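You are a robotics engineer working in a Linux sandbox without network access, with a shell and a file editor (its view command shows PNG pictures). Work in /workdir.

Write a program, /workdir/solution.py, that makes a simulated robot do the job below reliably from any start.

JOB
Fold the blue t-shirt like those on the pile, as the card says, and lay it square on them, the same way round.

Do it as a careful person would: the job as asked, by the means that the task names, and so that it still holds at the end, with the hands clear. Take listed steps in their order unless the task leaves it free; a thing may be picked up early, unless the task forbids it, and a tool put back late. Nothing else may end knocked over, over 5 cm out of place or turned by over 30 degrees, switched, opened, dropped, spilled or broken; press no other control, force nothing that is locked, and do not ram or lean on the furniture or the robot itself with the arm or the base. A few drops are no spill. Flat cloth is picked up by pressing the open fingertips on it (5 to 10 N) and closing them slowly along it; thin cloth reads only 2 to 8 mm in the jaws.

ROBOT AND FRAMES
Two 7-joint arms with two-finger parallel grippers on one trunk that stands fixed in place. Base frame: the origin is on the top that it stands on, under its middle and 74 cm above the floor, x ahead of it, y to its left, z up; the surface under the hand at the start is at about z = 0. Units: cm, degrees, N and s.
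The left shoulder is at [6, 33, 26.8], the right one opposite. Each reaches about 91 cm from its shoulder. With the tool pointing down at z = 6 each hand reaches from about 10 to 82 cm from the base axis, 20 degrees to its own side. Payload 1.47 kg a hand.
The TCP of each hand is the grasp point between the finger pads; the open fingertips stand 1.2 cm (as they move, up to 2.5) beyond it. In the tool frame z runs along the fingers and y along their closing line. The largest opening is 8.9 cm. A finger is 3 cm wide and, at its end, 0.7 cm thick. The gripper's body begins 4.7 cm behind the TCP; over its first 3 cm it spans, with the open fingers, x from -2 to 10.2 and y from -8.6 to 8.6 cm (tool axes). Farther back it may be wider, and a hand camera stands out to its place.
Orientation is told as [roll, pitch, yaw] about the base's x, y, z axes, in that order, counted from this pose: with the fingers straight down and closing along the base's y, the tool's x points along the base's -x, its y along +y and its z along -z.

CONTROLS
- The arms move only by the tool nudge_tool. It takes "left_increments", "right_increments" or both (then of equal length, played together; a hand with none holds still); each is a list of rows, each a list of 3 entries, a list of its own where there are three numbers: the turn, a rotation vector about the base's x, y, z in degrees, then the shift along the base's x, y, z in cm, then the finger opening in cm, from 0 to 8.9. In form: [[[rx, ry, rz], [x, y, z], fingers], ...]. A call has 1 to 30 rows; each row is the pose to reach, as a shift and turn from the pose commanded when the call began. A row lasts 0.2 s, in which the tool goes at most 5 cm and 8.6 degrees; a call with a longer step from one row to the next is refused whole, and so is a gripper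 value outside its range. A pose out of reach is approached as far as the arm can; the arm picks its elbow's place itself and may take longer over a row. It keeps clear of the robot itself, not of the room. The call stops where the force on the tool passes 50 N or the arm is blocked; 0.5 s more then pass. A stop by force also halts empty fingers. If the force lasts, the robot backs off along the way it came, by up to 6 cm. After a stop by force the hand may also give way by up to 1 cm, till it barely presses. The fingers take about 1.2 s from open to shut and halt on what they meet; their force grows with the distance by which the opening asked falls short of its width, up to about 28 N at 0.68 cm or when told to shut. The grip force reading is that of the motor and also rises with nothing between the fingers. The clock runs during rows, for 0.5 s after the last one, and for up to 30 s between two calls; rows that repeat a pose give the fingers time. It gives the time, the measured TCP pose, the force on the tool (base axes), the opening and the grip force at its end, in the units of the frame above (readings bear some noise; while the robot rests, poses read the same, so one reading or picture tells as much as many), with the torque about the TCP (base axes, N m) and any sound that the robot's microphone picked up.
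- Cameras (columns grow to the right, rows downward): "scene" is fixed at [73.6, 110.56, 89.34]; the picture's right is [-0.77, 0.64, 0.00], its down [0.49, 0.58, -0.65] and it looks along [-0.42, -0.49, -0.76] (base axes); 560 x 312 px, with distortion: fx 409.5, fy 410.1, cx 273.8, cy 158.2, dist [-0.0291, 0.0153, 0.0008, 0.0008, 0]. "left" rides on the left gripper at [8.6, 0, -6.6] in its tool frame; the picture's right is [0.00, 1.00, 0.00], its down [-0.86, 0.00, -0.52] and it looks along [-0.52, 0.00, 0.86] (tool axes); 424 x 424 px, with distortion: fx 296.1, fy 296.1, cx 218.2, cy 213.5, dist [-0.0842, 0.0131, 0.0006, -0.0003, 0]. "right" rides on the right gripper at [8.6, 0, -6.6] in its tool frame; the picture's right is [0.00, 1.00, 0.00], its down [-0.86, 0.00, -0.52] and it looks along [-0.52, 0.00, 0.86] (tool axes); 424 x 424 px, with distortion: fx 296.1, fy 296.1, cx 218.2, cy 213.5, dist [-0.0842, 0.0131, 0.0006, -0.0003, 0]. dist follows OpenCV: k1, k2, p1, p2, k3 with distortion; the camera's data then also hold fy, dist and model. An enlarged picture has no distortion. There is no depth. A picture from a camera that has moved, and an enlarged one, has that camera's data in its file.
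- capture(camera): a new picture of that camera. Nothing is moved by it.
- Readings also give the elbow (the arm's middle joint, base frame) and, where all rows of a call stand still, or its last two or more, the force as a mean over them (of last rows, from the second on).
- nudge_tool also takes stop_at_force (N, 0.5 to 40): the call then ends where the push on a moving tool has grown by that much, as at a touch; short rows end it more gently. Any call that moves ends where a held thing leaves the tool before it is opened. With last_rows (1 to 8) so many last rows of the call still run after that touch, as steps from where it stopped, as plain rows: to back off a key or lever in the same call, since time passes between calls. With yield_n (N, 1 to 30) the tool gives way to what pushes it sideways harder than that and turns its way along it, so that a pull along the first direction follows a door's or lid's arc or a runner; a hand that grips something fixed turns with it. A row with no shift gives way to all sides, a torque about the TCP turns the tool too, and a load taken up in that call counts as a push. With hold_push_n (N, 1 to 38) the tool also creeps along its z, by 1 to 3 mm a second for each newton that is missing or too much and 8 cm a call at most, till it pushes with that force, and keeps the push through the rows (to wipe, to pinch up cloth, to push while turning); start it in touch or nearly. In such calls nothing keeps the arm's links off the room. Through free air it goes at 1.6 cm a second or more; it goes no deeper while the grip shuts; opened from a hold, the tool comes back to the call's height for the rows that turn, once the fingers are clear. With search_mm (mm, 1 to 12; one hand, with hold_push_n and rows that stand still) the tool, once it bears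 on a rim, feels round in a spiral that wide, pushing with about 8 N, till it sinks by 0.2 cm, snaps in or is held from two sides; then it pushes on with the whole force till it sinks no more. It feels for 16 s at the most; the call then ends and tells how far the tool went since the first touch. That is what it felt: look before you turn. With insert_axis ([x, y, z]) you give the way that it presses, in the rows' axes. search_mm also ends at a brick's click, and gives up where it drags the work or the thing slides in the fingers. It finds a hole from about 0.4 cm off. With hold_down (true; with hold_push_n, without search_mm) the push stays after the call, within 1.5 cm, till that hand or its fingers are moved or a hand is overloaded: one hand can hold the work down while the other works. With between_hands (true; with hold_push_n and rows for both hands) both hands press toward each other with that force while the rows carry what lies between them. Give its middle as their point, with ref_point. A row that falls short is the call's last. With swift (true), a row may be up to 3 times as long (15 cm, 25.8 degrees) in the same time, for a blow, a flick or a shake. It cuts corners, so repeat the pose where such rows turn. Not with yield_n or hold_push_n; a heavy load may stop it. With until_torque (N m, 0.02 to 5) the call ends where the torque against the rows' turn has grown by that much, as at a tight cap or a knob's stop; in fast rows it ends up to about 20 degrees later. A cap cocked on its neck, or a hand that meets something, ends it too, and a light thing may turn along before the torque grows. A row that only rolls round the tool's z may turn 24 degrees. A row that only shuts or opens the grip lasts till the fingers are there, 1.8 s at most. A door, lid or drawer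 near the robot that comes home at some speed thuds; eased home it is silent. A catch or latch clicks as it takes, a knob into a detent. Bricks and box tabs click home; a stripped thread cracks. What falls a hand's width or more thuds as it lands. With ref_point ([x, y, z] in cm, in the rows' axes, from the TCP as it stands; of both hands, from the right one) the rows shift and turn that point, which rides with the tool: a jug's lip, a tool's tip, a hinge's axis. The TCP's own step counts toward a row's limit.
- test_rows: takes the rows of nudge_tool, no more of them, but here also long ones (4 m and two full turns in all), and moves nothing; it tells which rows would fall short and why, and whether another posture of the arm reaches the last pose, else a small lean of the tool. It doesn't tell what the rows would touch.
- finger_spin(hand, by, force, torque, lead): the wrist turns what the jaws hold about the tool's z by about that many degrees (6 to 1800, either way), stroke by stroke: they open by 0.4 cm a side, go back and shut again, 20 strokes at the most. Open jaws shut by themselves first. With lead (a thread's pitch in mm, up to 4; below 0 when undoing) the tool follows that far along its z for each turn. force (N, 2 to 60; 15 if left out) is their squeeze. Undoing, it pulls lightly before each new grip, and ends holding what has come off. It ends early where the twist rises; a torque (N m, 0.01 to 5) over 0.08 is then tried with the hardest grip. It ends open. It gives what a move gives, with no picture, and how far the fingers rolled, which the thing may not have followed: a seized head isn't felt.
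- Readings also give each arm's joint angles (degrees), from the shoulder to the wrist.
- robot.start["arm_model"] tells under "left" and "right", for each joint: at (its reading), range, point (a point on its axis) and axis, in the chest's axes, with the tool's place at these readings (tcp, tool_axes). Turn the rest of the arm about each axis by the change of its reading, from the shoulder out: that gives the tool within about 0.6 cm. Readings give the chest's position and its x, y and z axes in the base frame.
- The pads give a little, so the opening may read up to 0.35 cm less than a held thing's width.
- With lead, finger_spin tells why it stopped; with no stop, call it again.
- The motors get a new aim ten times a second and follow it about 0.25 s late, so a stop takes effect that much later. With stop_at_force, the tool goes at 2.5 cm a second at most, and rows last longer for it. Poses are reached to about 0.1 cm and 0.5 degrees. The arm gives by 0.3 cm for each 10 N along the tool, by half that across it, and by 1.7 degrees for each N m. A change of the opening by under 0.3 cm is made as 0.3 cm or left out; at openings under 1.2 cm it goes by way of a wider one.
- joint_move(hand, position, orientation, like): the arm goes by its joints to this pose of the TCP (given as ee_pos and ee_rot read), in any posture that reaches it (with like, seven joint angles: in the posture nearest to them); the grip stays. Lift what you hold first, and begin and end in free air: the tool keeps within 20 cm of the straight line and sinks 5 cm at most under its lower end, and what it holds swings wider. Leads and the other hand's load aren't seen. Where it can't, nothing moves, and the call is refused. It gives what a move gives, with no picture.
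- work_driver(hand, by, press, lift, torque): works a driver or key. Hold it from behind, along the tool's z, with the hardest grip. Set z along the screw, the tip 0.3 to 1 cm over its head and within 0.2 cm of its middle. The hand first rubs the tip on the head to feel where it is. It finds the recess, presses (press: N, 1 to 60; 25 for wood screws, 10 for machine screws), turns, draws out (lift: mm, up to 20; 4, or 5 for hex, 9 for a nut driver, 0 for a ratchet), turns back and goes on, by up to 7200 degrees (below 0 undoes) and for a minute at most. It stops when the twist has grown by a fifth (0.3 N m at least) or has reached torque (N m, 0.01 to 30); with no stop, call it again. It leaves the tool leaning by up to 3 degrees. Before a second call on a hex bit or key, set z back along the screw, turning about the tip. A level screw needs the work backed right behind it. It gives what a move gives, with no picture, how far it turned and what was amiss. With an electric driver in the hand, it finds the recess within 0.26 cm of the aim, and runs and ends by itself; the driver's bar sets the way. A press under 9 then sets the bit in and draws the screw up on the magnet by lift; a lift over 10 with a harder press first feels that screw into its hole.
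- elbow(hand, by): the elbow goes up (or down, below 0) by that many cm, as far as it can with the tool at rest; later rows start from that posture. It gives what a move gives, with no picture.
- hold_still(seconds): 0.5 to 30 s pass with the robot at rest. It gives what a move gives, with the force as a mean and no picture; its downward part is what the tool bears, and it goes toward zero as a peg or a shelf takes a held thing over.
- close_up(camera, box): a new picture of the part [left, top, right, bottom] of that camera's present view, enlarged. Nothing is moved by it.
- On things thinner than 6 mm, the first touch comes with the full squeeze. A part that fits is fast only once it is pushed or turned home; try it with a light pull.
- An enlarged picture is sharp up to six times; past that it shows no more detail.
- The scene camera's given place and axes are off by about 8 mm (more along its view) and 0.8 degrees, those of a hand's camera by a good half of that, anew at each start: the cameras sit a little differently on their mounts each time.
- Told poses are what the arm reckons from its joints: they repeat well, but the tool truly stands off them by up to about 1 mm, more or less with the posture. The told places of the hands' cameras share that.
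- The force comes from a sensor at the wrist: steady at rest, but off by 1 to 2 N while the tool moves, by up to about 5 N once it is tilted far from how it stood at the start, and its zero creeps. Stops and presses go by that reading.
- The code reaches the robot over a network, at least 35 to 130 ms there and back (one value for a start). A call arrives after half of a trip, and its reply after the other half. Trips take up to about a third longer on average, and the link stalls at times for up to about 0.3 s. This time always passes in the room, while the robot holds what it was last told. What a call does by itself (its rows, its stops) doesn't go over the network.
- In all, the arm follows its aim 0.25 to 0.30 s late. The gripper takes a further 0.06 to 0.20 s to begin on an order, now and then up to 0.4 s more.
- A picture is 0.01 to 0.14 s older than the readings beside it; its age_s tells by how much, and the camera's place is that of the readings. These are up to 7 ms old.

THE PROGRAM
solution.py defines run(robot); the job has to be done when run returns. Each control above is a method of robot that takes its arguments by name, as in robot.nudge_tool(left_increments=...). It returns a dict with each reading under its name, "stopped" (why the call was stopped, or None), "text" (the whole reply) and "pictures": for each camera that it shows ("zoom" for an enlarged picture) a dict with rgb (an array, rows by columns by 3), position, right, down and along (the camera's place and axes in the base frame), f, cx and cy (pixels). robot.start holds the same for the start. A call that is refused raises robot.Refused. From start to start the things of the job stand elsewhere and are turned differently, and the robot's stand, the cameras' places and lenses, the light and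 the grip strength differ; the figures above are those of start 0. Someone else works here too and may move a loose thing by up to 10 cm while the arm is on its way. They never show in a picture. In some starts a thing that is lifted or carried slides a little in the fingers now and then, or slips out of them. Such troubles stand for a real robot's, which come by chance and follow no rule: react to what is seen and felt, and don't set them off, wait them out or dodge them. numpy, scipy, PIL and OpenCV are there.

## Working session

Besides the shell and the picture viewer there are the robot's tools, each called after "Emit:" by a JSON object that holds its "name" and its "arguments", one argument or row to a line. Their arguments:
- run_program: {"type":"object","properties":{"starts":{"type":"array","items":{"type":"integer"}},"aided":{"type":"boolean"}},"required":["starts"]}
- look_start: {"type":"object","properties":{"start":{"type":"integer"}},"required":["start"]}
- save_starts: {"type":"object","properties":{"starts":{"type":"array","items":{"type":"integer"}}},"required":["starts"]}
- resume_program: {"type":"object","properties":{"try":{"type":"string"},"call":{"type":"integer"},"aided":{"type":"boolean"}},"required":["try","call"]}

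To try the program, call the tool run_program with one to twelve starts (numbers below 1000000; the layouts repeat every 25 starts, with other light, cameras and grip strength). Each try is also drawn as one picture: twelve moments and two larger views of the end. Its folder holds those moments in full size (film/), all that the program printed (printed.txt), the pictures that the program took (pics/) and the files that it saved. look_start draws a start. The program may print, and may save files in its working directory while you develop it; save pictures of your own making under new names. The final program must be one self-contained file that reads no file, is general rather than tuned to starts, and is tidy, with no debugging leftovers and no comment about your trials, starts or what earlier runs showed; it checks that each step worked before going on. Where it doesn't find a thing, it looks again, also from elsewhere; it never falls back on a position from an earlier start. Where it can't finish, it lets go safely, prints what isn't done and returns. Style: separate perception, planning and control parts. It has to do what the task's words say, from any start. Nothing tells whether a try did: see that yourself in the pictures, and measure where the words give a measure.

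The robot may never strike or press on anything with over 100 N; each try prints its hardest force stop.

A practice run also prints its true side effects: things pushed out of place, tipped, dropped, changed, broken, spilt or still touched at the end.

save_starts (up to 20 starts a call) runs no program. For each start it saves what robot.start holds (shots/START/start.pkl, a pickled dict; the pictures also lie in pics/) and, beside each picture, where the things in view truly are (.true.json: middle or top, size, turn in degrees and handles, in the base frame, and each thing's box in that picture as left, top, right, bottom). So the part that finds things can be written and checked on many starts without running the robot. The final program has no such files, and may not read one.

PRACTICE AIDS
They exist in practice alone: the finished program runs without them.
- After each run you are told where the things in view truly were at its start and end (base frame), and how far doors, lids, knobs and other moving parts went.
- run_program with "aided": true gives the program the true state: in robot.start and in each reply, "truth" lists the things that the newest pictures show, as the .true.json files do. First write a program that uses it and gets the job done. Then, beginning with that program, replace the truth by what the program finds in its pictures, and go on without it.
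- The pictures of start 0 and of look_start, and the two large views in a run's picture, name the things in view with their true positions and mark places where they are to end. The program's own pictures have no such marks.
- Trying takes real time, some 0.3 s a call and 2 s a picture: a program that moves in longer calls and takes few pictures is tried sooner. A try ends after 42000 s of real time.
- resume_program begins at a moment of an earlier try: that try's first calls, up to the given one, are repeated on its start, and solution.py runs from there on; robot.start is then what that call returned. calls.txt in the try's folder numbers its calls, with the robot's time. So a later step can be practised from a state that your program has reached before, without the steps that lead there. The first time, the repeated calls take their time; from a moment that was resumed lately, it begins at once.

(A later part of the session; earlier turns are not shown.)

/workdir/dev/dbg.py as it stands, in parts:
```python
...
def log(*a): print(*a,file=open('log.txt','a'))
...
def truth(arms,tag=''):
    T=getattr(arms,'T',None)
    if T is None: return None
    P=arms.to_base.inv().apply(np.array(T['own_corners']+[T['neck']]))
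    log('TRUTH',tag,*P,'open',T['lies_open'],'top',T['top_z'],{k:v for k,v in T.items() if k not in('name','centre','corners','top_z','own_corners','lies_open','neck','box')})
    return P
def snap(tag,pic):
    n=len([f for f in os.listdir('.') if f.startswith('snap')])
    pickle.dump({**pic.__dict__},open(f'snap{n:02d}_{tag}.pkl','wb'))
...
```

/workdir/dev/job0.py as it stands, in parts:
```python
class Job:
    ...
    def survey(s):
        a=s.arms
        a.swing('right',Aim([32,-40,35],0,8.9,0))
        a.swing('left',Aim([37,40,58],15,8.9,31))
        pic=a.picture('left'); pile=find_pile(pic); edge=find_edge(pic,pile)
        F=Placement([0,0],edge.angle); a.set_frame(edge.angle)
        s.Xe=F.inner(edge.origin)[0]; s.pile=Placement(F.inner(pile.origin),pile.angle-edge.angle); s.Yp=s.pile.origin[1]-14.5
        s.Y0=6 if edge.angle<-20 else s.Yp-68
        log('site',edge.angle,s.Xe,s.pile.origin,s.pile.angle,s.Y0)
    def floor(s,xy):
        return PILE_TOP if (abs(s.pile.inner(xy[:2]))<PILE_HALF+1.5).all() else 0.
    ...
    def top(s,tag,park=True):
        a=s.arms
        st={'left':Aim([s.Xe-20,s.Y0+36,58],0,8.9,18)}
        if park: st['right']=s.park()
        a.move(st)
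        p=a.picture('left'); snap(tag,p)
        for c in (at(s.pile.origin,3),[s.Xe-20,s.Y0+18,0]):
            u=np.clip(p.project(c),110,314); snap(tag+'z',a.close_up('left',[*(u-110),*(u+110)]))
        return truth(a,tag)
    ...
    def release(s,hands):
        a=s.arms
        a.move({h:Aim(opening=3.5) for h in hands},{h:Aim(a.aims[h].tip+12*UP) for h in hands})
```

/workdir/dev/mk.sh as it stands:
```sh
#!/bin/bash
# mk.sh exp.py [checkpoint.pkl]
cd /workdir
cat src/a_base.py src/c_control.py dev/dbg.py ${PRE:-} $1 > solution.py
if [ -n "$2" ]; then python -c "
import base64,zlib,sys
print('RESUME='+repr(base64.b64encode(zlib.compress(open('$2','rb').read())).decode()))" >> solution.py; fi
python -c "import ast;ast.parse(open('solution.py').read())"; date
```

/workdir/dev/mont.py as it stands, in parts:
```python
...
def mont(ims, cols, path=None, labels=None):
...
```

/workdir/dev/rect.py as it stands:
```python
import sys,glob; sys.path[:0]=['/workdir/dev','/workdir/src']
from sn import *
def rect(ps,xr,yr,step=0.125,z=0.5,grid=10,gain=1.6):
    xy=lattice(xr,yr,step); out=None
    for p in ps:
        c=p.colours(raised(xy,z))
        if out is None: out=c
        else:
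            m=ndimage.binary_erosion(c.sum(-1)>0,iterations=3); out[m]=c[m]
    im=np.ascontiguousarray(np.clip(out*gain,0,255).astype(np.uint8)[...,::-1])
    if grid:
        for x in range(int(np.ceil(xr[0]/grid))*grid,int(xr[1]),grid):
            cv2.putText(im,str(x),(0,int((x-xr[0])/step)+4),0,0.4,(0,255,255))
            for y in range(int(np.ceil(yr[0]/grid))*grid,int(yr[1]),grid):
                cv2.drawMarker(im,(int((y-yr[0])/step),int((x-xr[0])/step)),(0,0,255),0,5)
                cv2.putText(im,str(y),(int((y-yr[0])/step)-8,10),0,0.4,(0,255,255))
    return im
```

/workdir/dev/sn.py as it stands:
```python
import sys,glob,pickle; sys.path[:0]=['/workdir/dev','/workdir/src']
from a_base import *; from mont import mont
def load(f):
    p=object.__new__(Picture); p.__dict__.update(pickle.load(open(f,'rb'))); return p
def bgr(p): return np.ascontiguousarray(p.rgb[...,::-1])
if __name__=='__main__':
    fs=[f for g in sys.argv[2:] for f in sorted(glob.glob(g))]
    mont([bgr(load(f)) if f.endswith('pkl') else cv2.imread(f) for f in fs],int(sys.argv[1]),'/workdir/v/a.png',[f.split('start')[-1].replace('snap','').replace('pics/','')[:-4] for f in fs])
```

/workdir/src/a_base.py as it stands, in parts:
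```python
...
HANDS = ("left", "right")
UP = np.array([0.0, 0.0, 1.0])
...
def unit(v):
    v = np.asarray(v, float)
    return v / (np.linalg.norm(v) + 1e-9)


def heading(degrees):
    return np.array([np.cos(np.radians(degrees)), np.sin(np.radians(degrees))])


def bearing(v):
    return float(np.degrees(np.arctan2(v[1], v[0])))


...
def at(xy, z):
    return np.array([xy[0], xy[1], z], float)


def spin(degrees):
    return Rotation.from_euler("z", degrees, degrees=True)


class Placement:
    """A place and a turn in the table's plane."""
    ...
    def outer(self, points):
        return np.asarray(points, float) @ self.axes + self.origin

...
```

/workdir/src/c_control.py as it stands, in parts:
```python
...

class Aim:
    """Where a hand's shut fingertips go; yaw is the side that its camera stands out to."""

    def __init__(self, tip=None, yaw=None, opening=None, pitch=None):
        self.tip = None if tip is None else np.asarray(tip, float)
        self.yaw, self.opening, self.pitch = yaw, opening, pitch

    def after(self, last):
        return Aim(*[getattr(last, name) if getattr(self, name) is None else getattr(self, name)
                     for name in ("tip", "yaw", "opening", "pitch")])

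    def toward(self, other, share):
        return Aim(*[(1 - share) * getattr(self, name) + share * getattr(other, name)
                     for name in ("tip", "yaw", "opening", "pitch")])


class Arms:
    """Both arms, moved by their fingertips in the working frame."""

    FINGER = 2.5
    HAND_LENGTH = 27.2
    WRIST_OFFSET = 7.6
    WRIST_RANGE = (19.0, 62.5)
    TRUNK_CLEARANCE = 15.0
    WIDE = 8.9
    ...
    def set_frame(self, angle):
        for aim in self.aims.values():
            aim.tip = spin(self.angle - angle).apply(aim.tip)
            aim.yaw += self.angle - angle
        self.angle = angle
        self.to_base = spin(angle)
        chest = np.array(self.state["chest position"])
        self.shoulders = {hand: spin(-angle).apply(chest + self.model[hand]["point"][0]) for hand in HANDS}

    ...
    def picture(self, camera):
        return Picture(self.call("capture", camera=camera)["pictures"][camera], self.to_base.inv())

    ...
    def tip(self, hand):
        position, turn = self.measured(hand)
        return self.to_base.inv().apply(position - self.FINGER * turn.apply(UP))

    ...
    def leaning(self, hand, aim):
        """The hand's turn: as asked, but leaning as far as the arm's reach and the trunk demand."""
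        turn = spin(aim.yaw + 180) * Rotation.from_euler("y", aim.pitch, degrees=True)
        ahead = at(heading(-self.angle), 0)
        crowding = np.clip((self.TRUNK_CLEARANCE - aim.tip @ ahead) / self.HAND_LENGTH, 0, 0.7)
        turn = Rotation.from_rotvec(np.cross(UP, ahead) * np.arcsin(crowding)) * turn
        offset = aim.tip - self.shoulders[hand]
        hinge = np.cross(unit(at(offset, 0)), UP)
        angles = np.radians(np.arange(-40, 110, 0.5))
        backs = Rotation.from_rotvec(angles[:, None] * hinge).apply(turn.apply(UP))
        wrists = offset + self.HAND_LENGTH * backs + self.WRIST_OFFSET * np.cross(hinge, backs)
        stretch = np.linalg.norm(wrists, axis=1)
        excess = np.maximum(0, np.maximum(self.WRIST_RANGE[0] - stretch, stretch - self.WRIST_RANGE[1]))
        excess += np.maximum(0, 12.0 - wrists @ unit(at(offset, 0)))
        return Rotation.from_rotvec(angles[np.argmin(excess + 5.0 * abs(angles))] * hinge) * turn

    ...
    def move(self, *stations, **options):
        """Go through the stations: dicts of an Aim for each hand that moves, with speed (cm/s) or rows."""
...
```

View /workdir/v/a.png

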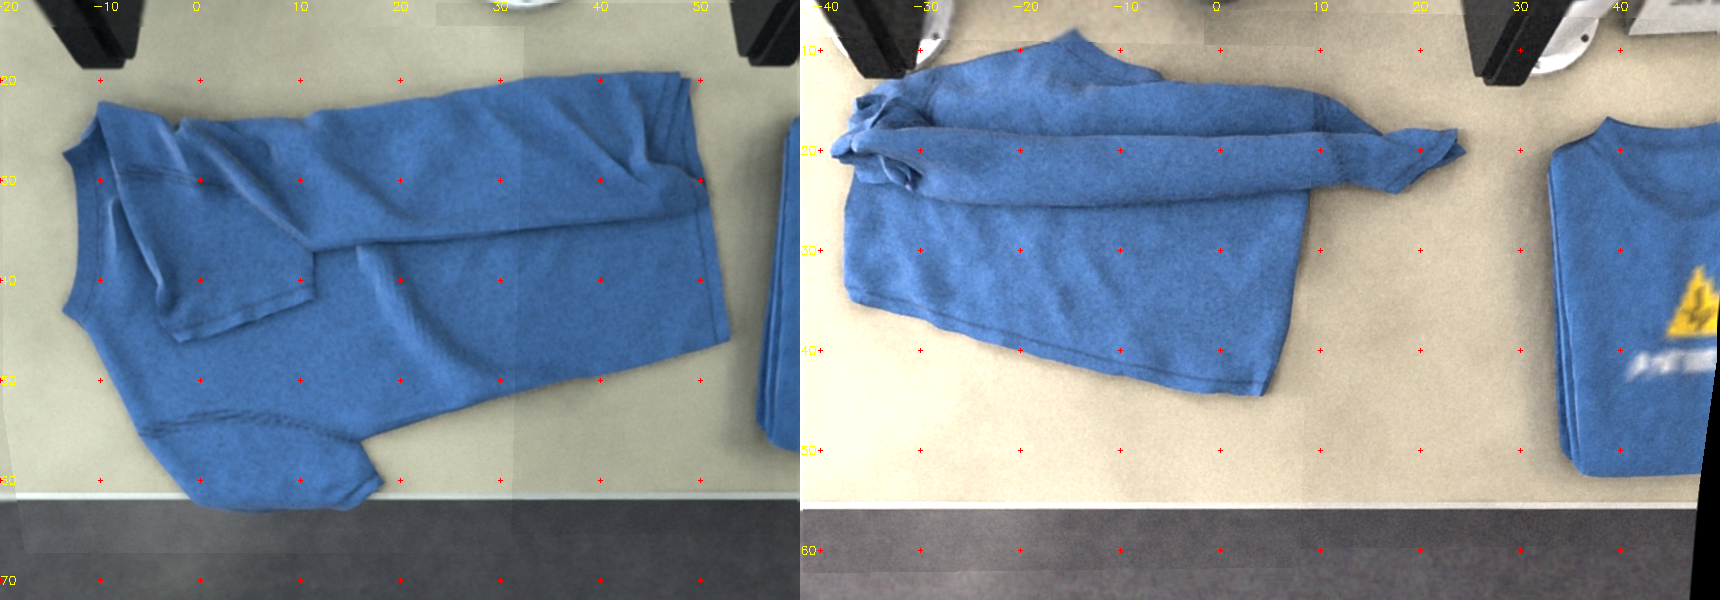

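```bash
cd /workdir && python - <<'EOF'
import cv2,glob,json,numpy as np
a=cv2.imread('runs/008_start0/pics/048_scene.png')[0:220,30:330]
fs=sorted(glob.glob('runs/008_start19/pics/*scene.png')); b=cv2.imread(fs[-1])[0:220,130:430]
cv2.imwrite('v/a.png',cv2.resize(np.hstack([a,b]),None,fx=2.6,fy=2.6,interpolation=cv2.INTER_CUBIC))
for s in range(25):
    T=json.load(open(glob.glob(f'shots/{s}/**/*scene*.true.json',recursive=True)[0]))
    T=T if isinstance(T,list) else T.get('things',T)
    if s==0: print(T)
    break
EOF
cat dev/geo.py | head -40
```

```text
[{'name': 'blue t-shirt', 'centre': [33.4, 38.8, 4.3], 'corners': [[28.3, 24.7, 0.6], [42.7, 32.3, 6.9], [39.9, 51.5, 2.5], [21.8, 45.7, 1.2]], 'top_z': 11.4, 'own_corners': [[37.2, 39.0, 0.3], [40.5, 34.8, 0.2], [27.5, 32.5, 0.1], [27.4, 50.9, 0.1]], 'lies_open': 0.13, 'neck': [33.6, 39.3, 0.9], 'box': [181, 103, 274, 179]}, {'name': 'folded blue t-shirt', 'centre': [39.8, 71.0, 2.9], 'size': [28.6, 37.2, 2.0], 'yaw': 85.0, 'tilt': 0, 'foot_top_z': [2.0, 3.9], 'box': [190, 163, 362, 314]}, {'name': 'folded blue t-shirt', 'centre': [38.2, 72.4, 0.9], 'size': [28.6, 37.2, 2.0], 'yaw': 83.0, 'tilt': 0, 'foot_top_z': [-0.4, 2.2], 'box': [234, 180, 363, 315]}]
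import numpy as np, cv2, pickle, json
def project(cam, P):
    P=np.asarray(P,float); d=P-np.asarray(cam['position'])
    z=d@np.asarray(cam['along']); zz=np.maximum(z,1e-3)
    x=d@np.asarray(cam['right'])/zz; y=d@np.asarray(cam['down'])/zz
    k=cam.get('dist'); r2=x*x+y*y
    bad=(z<1)|(r2>1.6)
    if k is not None:
        s=1+k[0]*r2+k[1]*r2*r2+k[4]*r2**3
        x,y=x*s+2*k[2]*x*y+k[3]*(r2+2*x*x), y*s+k[2]*(r2+2*y*y)+2*k[3]*x*y
    u=cam['f']*x+cam['cx']; v=cam.get('fy',cam['f'])*y+cam['cy']
    return np.stack([np.where(bad,-1e4,u),np.where(bad,-1e4,v)],-1)
def rays(cam,uv):
    uv=np.asarray(uv,float).reshape(-1,1,2)
    K=np.array([[cam['f'],0,cam['cx']],[0,cam.get('fy',cam['f']),cam['cy']],[0,0,1]])
    n=cv2.undistortPoints(uv,K,np.asarray(cam.get('dist',np.zeros(5)),float)).reshape(-1,2)
    return n[:,:1]*np.asarray(cam['right'])+n[:,1:]*np.asarray(cam['down'])+np.asarray(cam['along'])
def onplane(cam,uv,z=0):
    r=rays(cam,uv); p=np.asarray(cam['position'])
    return p+r*((z-p[2])/r[:,2:])
def ortho(cam,x0=-40,x1=110,y0=-70,y1=110,s=3,z=0):
    # rows: x growing downward, cols: y growing right
    X,Y=np.meshgrid(np.arange(x0,x1,1/s),np.arange(y0,y1,1/s),indexing='ij')
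    uv=project(cam,np.stack([X,Y,X*0+z],-1)).astype(np.float32)
    return cv2.remap(np.ascontiguousarray(cam['rgb'][...,::-1]),uv[...,0],uv[...,1],cv2.INTER_LINEAR)
def grid(o,x0=-40,x1=110,y0=-70,y1=110,s=3,step=20):
    o=o.copy(); g=o.copy()
    for x in range(-200,200,step):
        if x0<=x<x1: cv2.line(g,(0,int((x-x0)*s)),(o.shape[1],int((x-x0)*s)),(0,255,0),1); cv2.putText(o,f'x{x}',(0,int((x-x0)*s)-2),0,0.35,(0,255,255))
    for y in range(-200,200,step):
        if y0<=y<y1: cv2.line(g,(int((y-y0)*s),0),(int((y-y0)*s),o.shape[0]),(0,255,0),1); cv2.putText(o,f'{y}',(int((y-y0)*s)+2,o.shape[0]-3),0,0.35,(0,255,255))
    return cv2.addWeighted(o,0.8,g,0.2,0)
def loadpic(path):
    c=json.load(open(path[:-4]+'.json')); c['rgb']=np.ascontiguousarray(cv2.imread(path)[...,::-1])
    for k in ('position','right','down','along','dist'):
        if k in c: c[k]=np.array(c[k],float)
    return c
```

View /workdir/v/a.png

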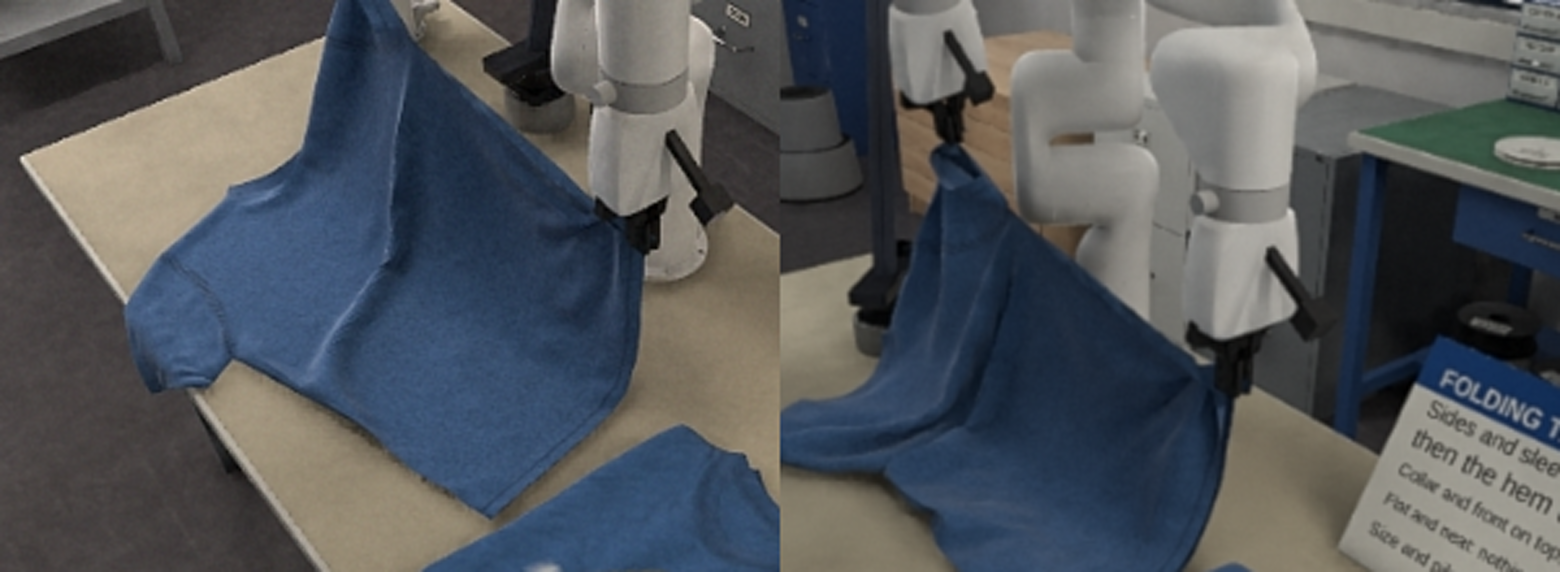

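```bash
cd /workdir && python - <<'EOF'
import re
s=open('src/c_control.py').read()
a=s.index('class Aim:'); b=s.index('class Arms:')
s=s[:a]+'''class Aim:
    """Where a hand's shut fingertips go. Yaw is the side that its camera stands out to;
    lean points to where the wrist stands and is as long as the tilt in degrees."""

    FIELDS = ("tip", "yaw", "opening", "lean")

    def __init__(self, tip=None, yaw=None, opening=None, lean=None):
        self.tip = None if tip is None else np.asarray(tip, float)
        self.lean = None if lean is None else np.zeros(2) + lean
        self.yaw, self.opening = yaw, opening

    def after(self, last):
        return Aim(*[getattr(last if getattr(self, name) is None else self, name) for name in self.FIELDS])

    def toward(self, other, share):
        return Aim(*[(1 - share) * getattr(self, name) + share * getattr(other, name) for name in self.FIELDS])


'''+s[b:]
s=s.replace('''turn = spin(aim.yaw + 180) * Rotation.from_euler("y", aim.pitch, degrees=True)''','''turn = Rotation.from_rotvec(np.cross(UP, at(aim.lean, 0)), degrees=True) * spin(aim.yaw + 180)''')
s=s.replace('''            aim.yaw += self.angle - angle
''','''            aim.lean = spin(self.angle - angle).apply(at(aim.lean, 0))[:2]
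            aim.yaw += self.angle - angle
''')
open('src/c_control.py','w').write(s)
s=open('dev/job0.py').read()
s=s.replace("Aim([37,40,58],15,8.9,31)","Aim([37,40,58],15,8.9,-31*heading(15))").replace("0,8.9,18)","0,8.9,[-18,0])")
open('dev/job0.py','w').write(s)
EOF
cat > dev/e5.py <<'EOF'
def pinch2(j,spots,force=5):
    a=j.arms
    a.move({h:Aim(at(p,14),y,o,l) for h,(p,y,o,l) in spots.items()},{h:Aim(at(v[0],j.floor(v[0])+2.2)) for h,v in spots.items()})
    for h,v in spots.items():
        a.move({h:Aim(at(v[0],-0.3)),'speed':2.5},stop_at_force=force)
    a.move({h:Aim(a.aims[h].tip-0.12*UP) for h in spots},{h:Aim(opening=0) for h in spots})
def frame(P,hem):
    d=P[hem,:2]-P[4,:2]
    ang=bearing(d)+np.degrees(np.arcsin(22.5/np.linalg.norm(d)))
    return Placement(P[4,:2]-1.2*heading(ang),ang-90)
def run(robot):
    j=Job(robot); a=j.arms
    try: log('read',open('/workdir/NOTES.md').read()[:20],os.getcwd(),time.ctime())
    except Exception as e: log('noread',e,os.getcwd(),time.ctime())
    zero=robot.start['left_ee_pos'][2]>15
    if zero: a.set_frame(0.29); j.Xe=62.26; j.pile=Placement([40.4,70.4],-5.4); j.Y0=-12.1; F1=17
    else: a.set_frame(ANG); j.Xe=XE; j.pile=Placement(PO,PA); j.Y0=6; F1=-3
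    Xe,Y0=j.Xe,j.Y0
    for h in HANDS: a.aims[h]=Aim(a.tip(h),90,0,0)
    yr=Y0+13; yh=yr if zero else 26
    if not zero: a.move({'left':Aim(a.tip('left')+20*UP),'right':Aim(a.tip('right')+30*UP)})
    a.move({'left':Aim([Xe-12,yh+44,56]),'right':Aim([Xe-8,yh,74])},{'left':Aim([Xe+8,yh+44,52]),'right':Aim([Xe+10,yh-2,70])},{'left':Aim([Xe+7,yr+51,26]),'right':Aim([Xe+7,yr,37])})
    a.move({'left':Aim([Xe+7,yr+56,25]),'speed':2.5},stop_at_force=1.0)
    a.picture('scene'); truth(a,'hang'); yl=a.tip('left')[1]-0.7
    a.move({'left':Aim([Xe+3,yl,9]),'right':Aim([Xe+3,yr,21])},{'left':Aim([F1-2,yl,8]),'right':Aim([F1-3,yr,21]),'speed':15})
    a.picture('scene'); snap('hold',a.picture('left')); snap('hold',a.picture('right')); P=truth(a,'drag')
    S=frame(P,1); log('frame',S.origin,S.angle)
    a.move({'left':Aim(at(S.outer([-12,63]),6)),'right':Aim(at(S.outer([-10,13]),15))},{'left':Aim(at(S.outer([-7,63]),2)),'right':Aim(at(S.outer([6,13]),2.5)),'speed':15})
    j.release(HANDS)
    P=j.top('flap1'); S=frame(P,1); log('frame',S.origin,S.angle)
    if P[2,2]<-1 or P[2,0]>Xe:
        p=S.outer([30,14]); p[0]=Xe-2
        pinch2(j,{'right':(p,0,5,0)})
        a.move({'right':Aim(at(p,8))},{'right':Aim(at(p+[P[2,2]-5,0],5))}); j.release(['right'])
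        P=j.top('pre')
    tb=P[2,:2]+1.5*unit(S.outer([20,13])-P[2,:2]); hb=P[1,:2]+[-1.3,-1.3]
    pinch2(j,{'right':(tb,90,3.5,0),'left':(hb,90,3.5,0)})
    a.move({'left':Aim(at(S.outer([19,63.7]),5)),'right':Aim(at(S.outer([28,13]),14))},
           {'left':Aim(at(S.outer([14,63.7]),6.5)),'right':Aim(at(S.outer([14,13]),19))},
           {'left':Aim(at(S.outer([9.5,63.7]),5)),'right':Aim(at(S.outer([1,13]),13))},
           {'left':Aim(at(S.outer([7,63.7]),2)),'right':Aim(at(S.outer([-5.5,13]),3))})
    a.picture('scene')
    j.release(HANDS)
    P=j.top('flap2')
    sg={'left':1,'right':-1} if zero else {'left':-1,'right':1}
    u=9.5 if zero else 12
    pinch2(j,{h:(S.outer([sg[h]*u,6]),0,6,[8*sg[h],0]) for h in HANDS})
    def both(v,z,sp=18,l=None): return {**{h:Aim(at(S.outer([sg[h]*u,v]),z),lean=None if l is None else [8*sg[h],l]) for h in HANDS},'speed':sp}
    a.move(both(7,15),both(8,29)); a.picture('scene'); snap('up',a.picture('left'))
    a.move(both(24,22)); a.picture('scene')
    a.move(both(36,11),both(40,4,l=15)); a.picture('scene')
    a.move({h:Aim(opening=5) for h in HANDS},both(43,14))
    P=j.top('pack')
    # one-hand drags
    p=S.outer([13,27]); pinch2(j,{'left':(p,90,6,0)})
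    a.move({'left':Aim(at(p+[1,0],2.5))},{'left':Aim(at(p+[11,0],2.5)),'speed':8}); a.picture('scene'); j.release(['left'])
    P=j.top('drag1')
    p=S.outer([23,36]); pinch2(j,{'left':(p,90,6,0)})
    a.move({'left':Aim(at(p,3))},{'left':Aim(at(p+[-3,16],6),120),'speed':10},{'left':Aim(at(p+[-12,34],6.5),150),'speed':10}); a.picture('scene'); j.release(['left'])
    P=j.top('drag2')
EOF
grep site runs/008_start19/log.txt; grep -n '^#3[12]' runs/008_start19/log.txt | cut -c1-200; sed -n 30,37p runs/008_start19/calls.txt | cut -c1-100
```

```text
site -45.26847693006814 35.532267612583496 [10.6 85.3] 0.9845791436174309 6
40:#31 nudge real 16 t=66.0 | r [19.4 45.9  0.5] F[0.1 0.4 1.6] o3.52 q[42, 50, 13, 76, -13, 54, 14] stopped in row 4 (right hand): the force on the tool changed by as much as was asked; the commanded
41:#32 nudge real 69 t=71.8 | l [-0.7 65.9  0.3] F[ 0.2 -0.2  2.7] o0.44 q[-9, 14, -8, 138, 4, 28, 22] | r [19.5 45.9  0.5] F[0.8 0.1 2.9] o0.48 q[42, 50, 13, 77, -13, 53, 14] 
30 64.5 s nudge_tool
31 66.0 s nudge_tool
32 71.8 s nudge_tool
33 76.8 s nudge_tool
34 76.9 s capture
35 81.6 s nudge_tool
36 81.7 s capture
37 81.8 s capture
```

```bash
cd /workdir && sed -i 's/set_frame(ANG); j.Xe=XE; j.pile=Placement(PO,PA)/set_frame(-45.27); j.Xe=35.53; j.pile=Placement([10.6,85.3],1.0)/' dev/e5.py && PRE=dev/job0.py dev/mk.sh dev/e5.py
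```

```text
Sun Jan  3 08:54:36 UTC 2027
```

Emit:
{"name": "resume_program", "arguments": {
  "try": "008_start0",
  "call": 35,
  "aided": true
}}

```text
start 0: the program ran to its end; ended at 222 s after 70 calls; force stops 1, the hardest at 50 N; side effects: none; picture: runs/009_start0/film.png
truly, at the start (base frame, cm): blue t-shirt middle [33.4, 38.8, 4.3], its own corners (two of the hem, then the upper outer ends) [[37.2, 39.0, 0.3], [40.5, 34.8, 0.2], [27.5, 32.5, 0.1], [27.4, 50.9, 0.1]], the middle of its top edge [33.6, 39.3, 0.9], 13% lying open; folded blue t-shirt middle [39.8, 71.0, 2.9], turned 85.0 degrees; folded blue t-shirt middle [38.2, 72.4, 0.9], turned 83.0 degrees
truly, at the end (base frame, cm): blue t-shirt middle [45.1, 57.9, 3.0], its own corners (two of the hem, then the upper outer ends) [[25.8, 53.8, 0.2], [37.7, 62.9, 2.1], [44.7, 57.2, 6.3], [48.7, 65.8, 4.0]], the middle of its top edge [41.3, 71.2, 6.3], 23% lying open
```

Emit:
{"name": "resume_program", "arguments": {
  "try": "008_start19",
  "call": 32,
  "aided": true
}}

```text
start 19: the program ran to its end; ended at 202 s after 70 calls; force stops 0; side effects: esd pile was pushed out of place; picture: runs/010_start19/film.png
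truly, at the start (base frame, cm): blue t-shirt middle [36.5, 19.7, 4.3], its own corners (two of the hem, then the upper outer ends) [[39.0, 16.9, 0.3], [37.6, 11.7, 0.2], [27.9, 20.6, 0.1], [42.5, 31.8, 0.1]], the middle of its top edge [37.1, 19.9, 0.9], 13% lying open; folded blue t-shirt middle [68.3, 51.5, 2.9], turned 47.0 degrees; folded blue t-shirt middle [67.4, 53.2, 0.9], turned 44.0 degrees; folding card middle [47.3, 79.3, 10.7], turned 46.0 degrees
truly, at the end (base frame, cm): blue t-shirt middle [68.8, 30.5, 2.4], its own corners (two of the hem, then the upper outer ends) [[54.7, 42.8, 0.2], [70.8, 44.1, 4.1], [65.1, 32.6, 0.5], [58.9, 26.9, 1.9]], the middle of its top edge [62.6, 42.4, 3.1], 24% lying open
```

```bash
cd /workdir; cat > dev/lg.sh <<'EOF'
#!/bin/bash
sed -e 's/ q\[[^]]*\]//g' -e 's/stopped in row \([0-9]*\) (\([a-z]*\) hand): the force on the tool changed.*/TOUCH/' -e 's/  */ /g' -e 's/\[ /[/g' -e 's/nudge real/n/' $1/log.txt | grep -v 'capture\|close_up' | cut -c1-${2:-210}
EOF
chmod +x dev/lg.sh; dev/lg.sh runs/009_start0; head -1 runs/010_start19/log.txt; cat > dev/tops.py <<'EOF'
import sys,re; sys.path[:0]=['/workdir/dev']
from rect import *
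def groups(d):
    out=[]
    for f in sorted(glob.glob(d+'/snap*.pkl')):
        t=f.split('/')[-1].split('_',1)[1][:-4]
        if out and t==out[-1][0]+'z': out[-1][1].append(f)
        else: out.append((t,[f]))
    return [g for g in out if len(g[1])>1]
if __name__=='__main__':
    cols=int(sys.argv[1]); step=float(sys.argv[2]); pat=sys.argv[3]; ims=[];names=[]
    for d in [x for g in sys.argv[4:] for x in sorted(glob.glob(g))]:
        for t,fs in groups(d):
            if not re.search(pat,t): continue
            ps=[load(f) for f in fs]; x,y=ps[0].position[:2]
            ims.append(rect(ps,(round(x-40),round(x+20)),(round(y-42),round(y+54)),step,1.0,gain=1.4)); names.append(d.split('start')[-1]+' '+t)
    mont(ims,cols,'/workdir/v/a.png',names)
EOF
python dev/tops.py 3 0.16 . runs/009_start0 runs/010_start19
```

```text
read # notes
- sim ~10x s /workdir/runs/009_start0 Sun Jan 3 09:07:55 2027
#1 n 62 t=94.7 | l [69.9 48.4 39. ] F[-0.3 -0.5 -0.4] o0.33 | r [70.9 -0.2 53.3] F[1.8 -0.7 -0.1] o0.35 
#2 n 15 t=96.2 | l [69.4 51.8 26. ] F[-0.1 -0.9 -0.8] o0.33 | r [69.3 0.8 36.7] F[1.5 0.1 -1.2] o0.35 
#3 n 12 t=97.7 | l [69.2 53.2 25.7] F[-0.3 -1. -0.6] o0.33 TOUCH
TRUTH hang [69.1 54.6 27.9] [68. 55.8 -14.1] [72.3 6.5 -32.8] [69.5 1.1 36.7] [63.2 -2.4 1. ] open 0.09 top 37.7 {}
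#5 n 49 t=103.0 | l [15. 52.4 8.1] F[0.2 -0.6 0.2] o0.33 | r [14. 0.8 21. ] F[0.9 0.2 -0.7] o0.33 
TRUTH drag [15.1 54. 10.2] [50.2 55.4 0.3] [64.6 9.1 -9.2] [14.1 1.1 20.9] [39.2 -1.6 0.2] open 0.73 top 22.1 {}
frame [39.4 -2.8] 11.883257867835738
#9 n 36 t=106.8 | l [19.6 57.5 1.9] F[-0.2 -0.6 0. ] o0.33 | r [42.6 11.3 2.7] F[0.4 -0.3 -0.3] o0.35 
#10 n 11 t=108.2 | l [19.6 57.4 14. ] F[-0. -0.5 -0.3] o3.52 | r [42.6 11.1 14.4] F[0.6 -0.5 -0.7] o3.45 
#11 n 3 t=112.4 | l [42.2 23.9 58. ] F[-0.2 -0.3 -0.6] o8.88 | r [36. -42. 35.] F[0.7 -0.8 -0.3] o8.88 
TRUTH flap1 [18.8 58.9 0.6] [50.3 55.4 0.3] [64.1 8.6 -8.8] [43.5 12. 3. ] [38.4 -0.3 0.2] open 0.63 top 4.8 {}
frame [38.6 -1.5] 11.218909350475514
#15 n 2 t=117.0 | r [60.3 18.2 2.4] F[1.2 -0.9 0.1] o4.95 
#16 n 8 t=118.7 | r [60.2 17.9 0.5] F[1. -0.7 1.2] o4.95 TOUCH
#17 n 20 t=120.7 | r [60.2 18. 0.5] F[0.5 -1.3 2.3] o0.28 
#18 n 30 t=123.3 | r [46.4 18.1 4.9] F[0.8 -0.5 -0.3] o0.28 
#19 n 14 t=124.7 | r [46.4 18.1 17. ] F[0.7 -0.7 -0.8] o3.48 
#20 n 6 t=128.3 | l [42.3 23.9 58. ] F[-0.3 -0.3 -0.2] o8.88 | r [35.8 -42.2 35.1] F[0.6 -0.6 -0.4] o8.88 
TRUTH pre [19.2 58.4 0.4] [50.7 55.3 0.3] [57. 23. 0.9] [44.4 13.3 2.7] [40.6 1.2 0.2] open 0.55 top 6.3 {}
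#24 n 3 t=133.7 | l [49.4 54. 6.1] F[-0.2 -0.3 0.1] o3.48 | r [56.8 21.6 2.2] F[1.1 -0.9 -0.2] o3.52 
#25 n 10 t=135.5 | r [56.9 21.5 0.6] F[0.7 -0.3 1. ] o3.52 TOUCH
#26 n 31 t=138.9 | l [49.4 54.1 0.3] F[-0.2 -0.8 2.6] o3.48 TOUCH
#27 n 41 t=142.1 | l [49.4 54.1 0.3] F[-0.9 -1. 4.8] o0.45 | r [56.9 21.5 0.4] F[1. -0.5 1.6] o0.2 
#28 n 43 t=145.7 | l [33.4 62.4 2.5] F[3. -3.4 11.8] o0.45 | r [30.7 10.1 2.9] F[0.7 -0.2 0. ] o0.2 
#30 n 18 t=147.3 | l [32.8 62.3 13.3] F[-0.1 -0.5 -0.1] o3.52 | r [30.7 10.3 15. ] F[0.4 -0.6 -0.1] o3.52 
#31 n 4 t=151.1 | l [42.3 23.9 58. ] F[-0.2 -0.5 0. ] o8.85 | r [35.7 -42.3 35. ] F[0.4 -0.6 -0.2] o8.88 
TRUTH flap2 [16.1 60.8 0.5] [32.5 63.7 3.5] [31.6 12.3 3.4] [42.7 17.9 2.9] [43.3 5.7 0.2] open 0.43 top 4.3 {}
#35 n 12 t=155.7 | l [46.8 6.3 2.1] F[-0. -0.2 0. ] o6.0 | r [28.2 2.6 2.2] F[0.7 -0.7 0.5] o5.95 
#36 n 18 t=157.6 | l [46.9 6.2 0.2] F[-0. -0.6 2.6] o6.05 TOUCH
#37 n 19 t=159.6 | r [28.2 2.6 -0.1] F[0.6 -0.7 2.1] o5.95 TOUCH
#38 n 23 t=161.7 | l [47.2 6.1 0.7] F[0.2 -0.7 3.9] o0.88 | r [28.1 2.6 0.1] F[0.5 -1.5 3. ] o0.0 stopped in row 2 (right hand): the force on the tool passed its limit at 50 N (the readings are from after the
#39 n 34 t=164.9 | l [46.2 8.2 28.7] F[-0.4 -0.2 -0.8] o0.72 | r [27.8 4.6 29. ] F[0.5 -0.6 0.3] o0.0 
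#42 n 24 t=167.4 | l [43.3 24. 22. ] F[-0.1 -0.7 -0.6] o0.72 | r [24.6 20.3 22. ] F[0.8 -0.9 0.2] o0.0 
#44 n 31 t=170.1 | l [40.8 36.7 9.1] F[-0.4 -0.6 -0.5] o0.72 | r [21.9 32.9 8.7] F[-0.4 -1.7 -2.5] o0.0 stopped in row 8 (left hand): the arm was blocked (arm near the other arm); the commanded pose is now the 
#46 n 30 t=173.0 | l [40.3 39.3 11.5] F[-0.3 -0.4 -0.2] o4.95 | r [21.6 35.7 11.8] F[0.9 -0. 1. ] o5.0 stopped in row 5 (left hand): the arm was blocked (arm near the other arm); the commanded pose is now the m
#47 n 6 t=178.6 | l [42.2 23.9 58. ] F[-0.1 -0.6 -0.5] o8.88 | r [35.7 -42.2 34.8] F[0.3 -0.7 0.2] o8.88 
TRUTH pack [20.9 45.8 0.2] [36.1 49.8 2.9] [34.7 27. 5.4] [42.7 30.8 1.6] [39.6 39. 3.7] open 0.25 top 8.4 {}
#51 n 13 t=185.2 | l [46.1 27.4 2.2] F[-0.3 -0.5 0. ] o5.95 
#52 n 19 t=186.9 | l [46.3 27.5 0.8] F[-0.4 0.2 3. ] o6.0 TOUCH
#53 n 38 t=189.3 | l [46.5 27.5 1. ] F[-0.3 0.3 10.9] o0.85 
#54 n 39 t=191.5 | l [56.8 27.5 2. ] F[-0.7 -0.1 0.4] o0.8 
#56 n 18 t=193.1 | l [57.1 27.6 14.6] F[-0.1 -0.5 0.1] o3.48 
#57 n 5 t=198.9 | l [42.3 24. 57.9] F[-0.3 -0.6 -0.1] o8.88 | r [35.8 -42.3 35. ] F[0.4 -0.7 -0.1] o8.88 
TRUTH drag1 [32.7 45.5 0.2] [48.1 49.8 2.7] [47.1 27.2 5.1] [56.1 31.8 1.6] [52.1 39.1 3.6] open 0.24 top 8.0 {}
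#61 n 8 t=204.8 | l [54.3 38.3 2.3] F[0.1 -0.1 0.9] o6.0 
#62 n 26 t=206.4 | l [54.2 38.3 1.4] F[0.3 -0.3 3.5] o6.0 TOUCH
#63 n 60 t=209.2 | l [54.2 38.3 1.6] F[-2.2 -0.5 9.3] o0.75 
#64 n 84 t=214.0 | l [42.1 72.2 6.1] F[-0. -0.9 0.5] o0.65 
#66 n 21 t=215.5 | l [42.1 72.4 18.5] F[-0.1 -0.5 -0.2] o3.52 
#67 n 8 t=222.1 | l [42.3 23.9 57.9] F[-0. -0.1 -0.3] o8.88 | r [35.8 -42.2 35. ] F[0.4 -0.8 0. ] o8.88 
TRUTH drag2 [26.1 53.7 0.2] [38. 62.7 2.1] [45. 57. 6.3] [49. 65.6 4. ] [41.7 71. 6.3] open 0.23 top 10.5 {}
read # notes
```

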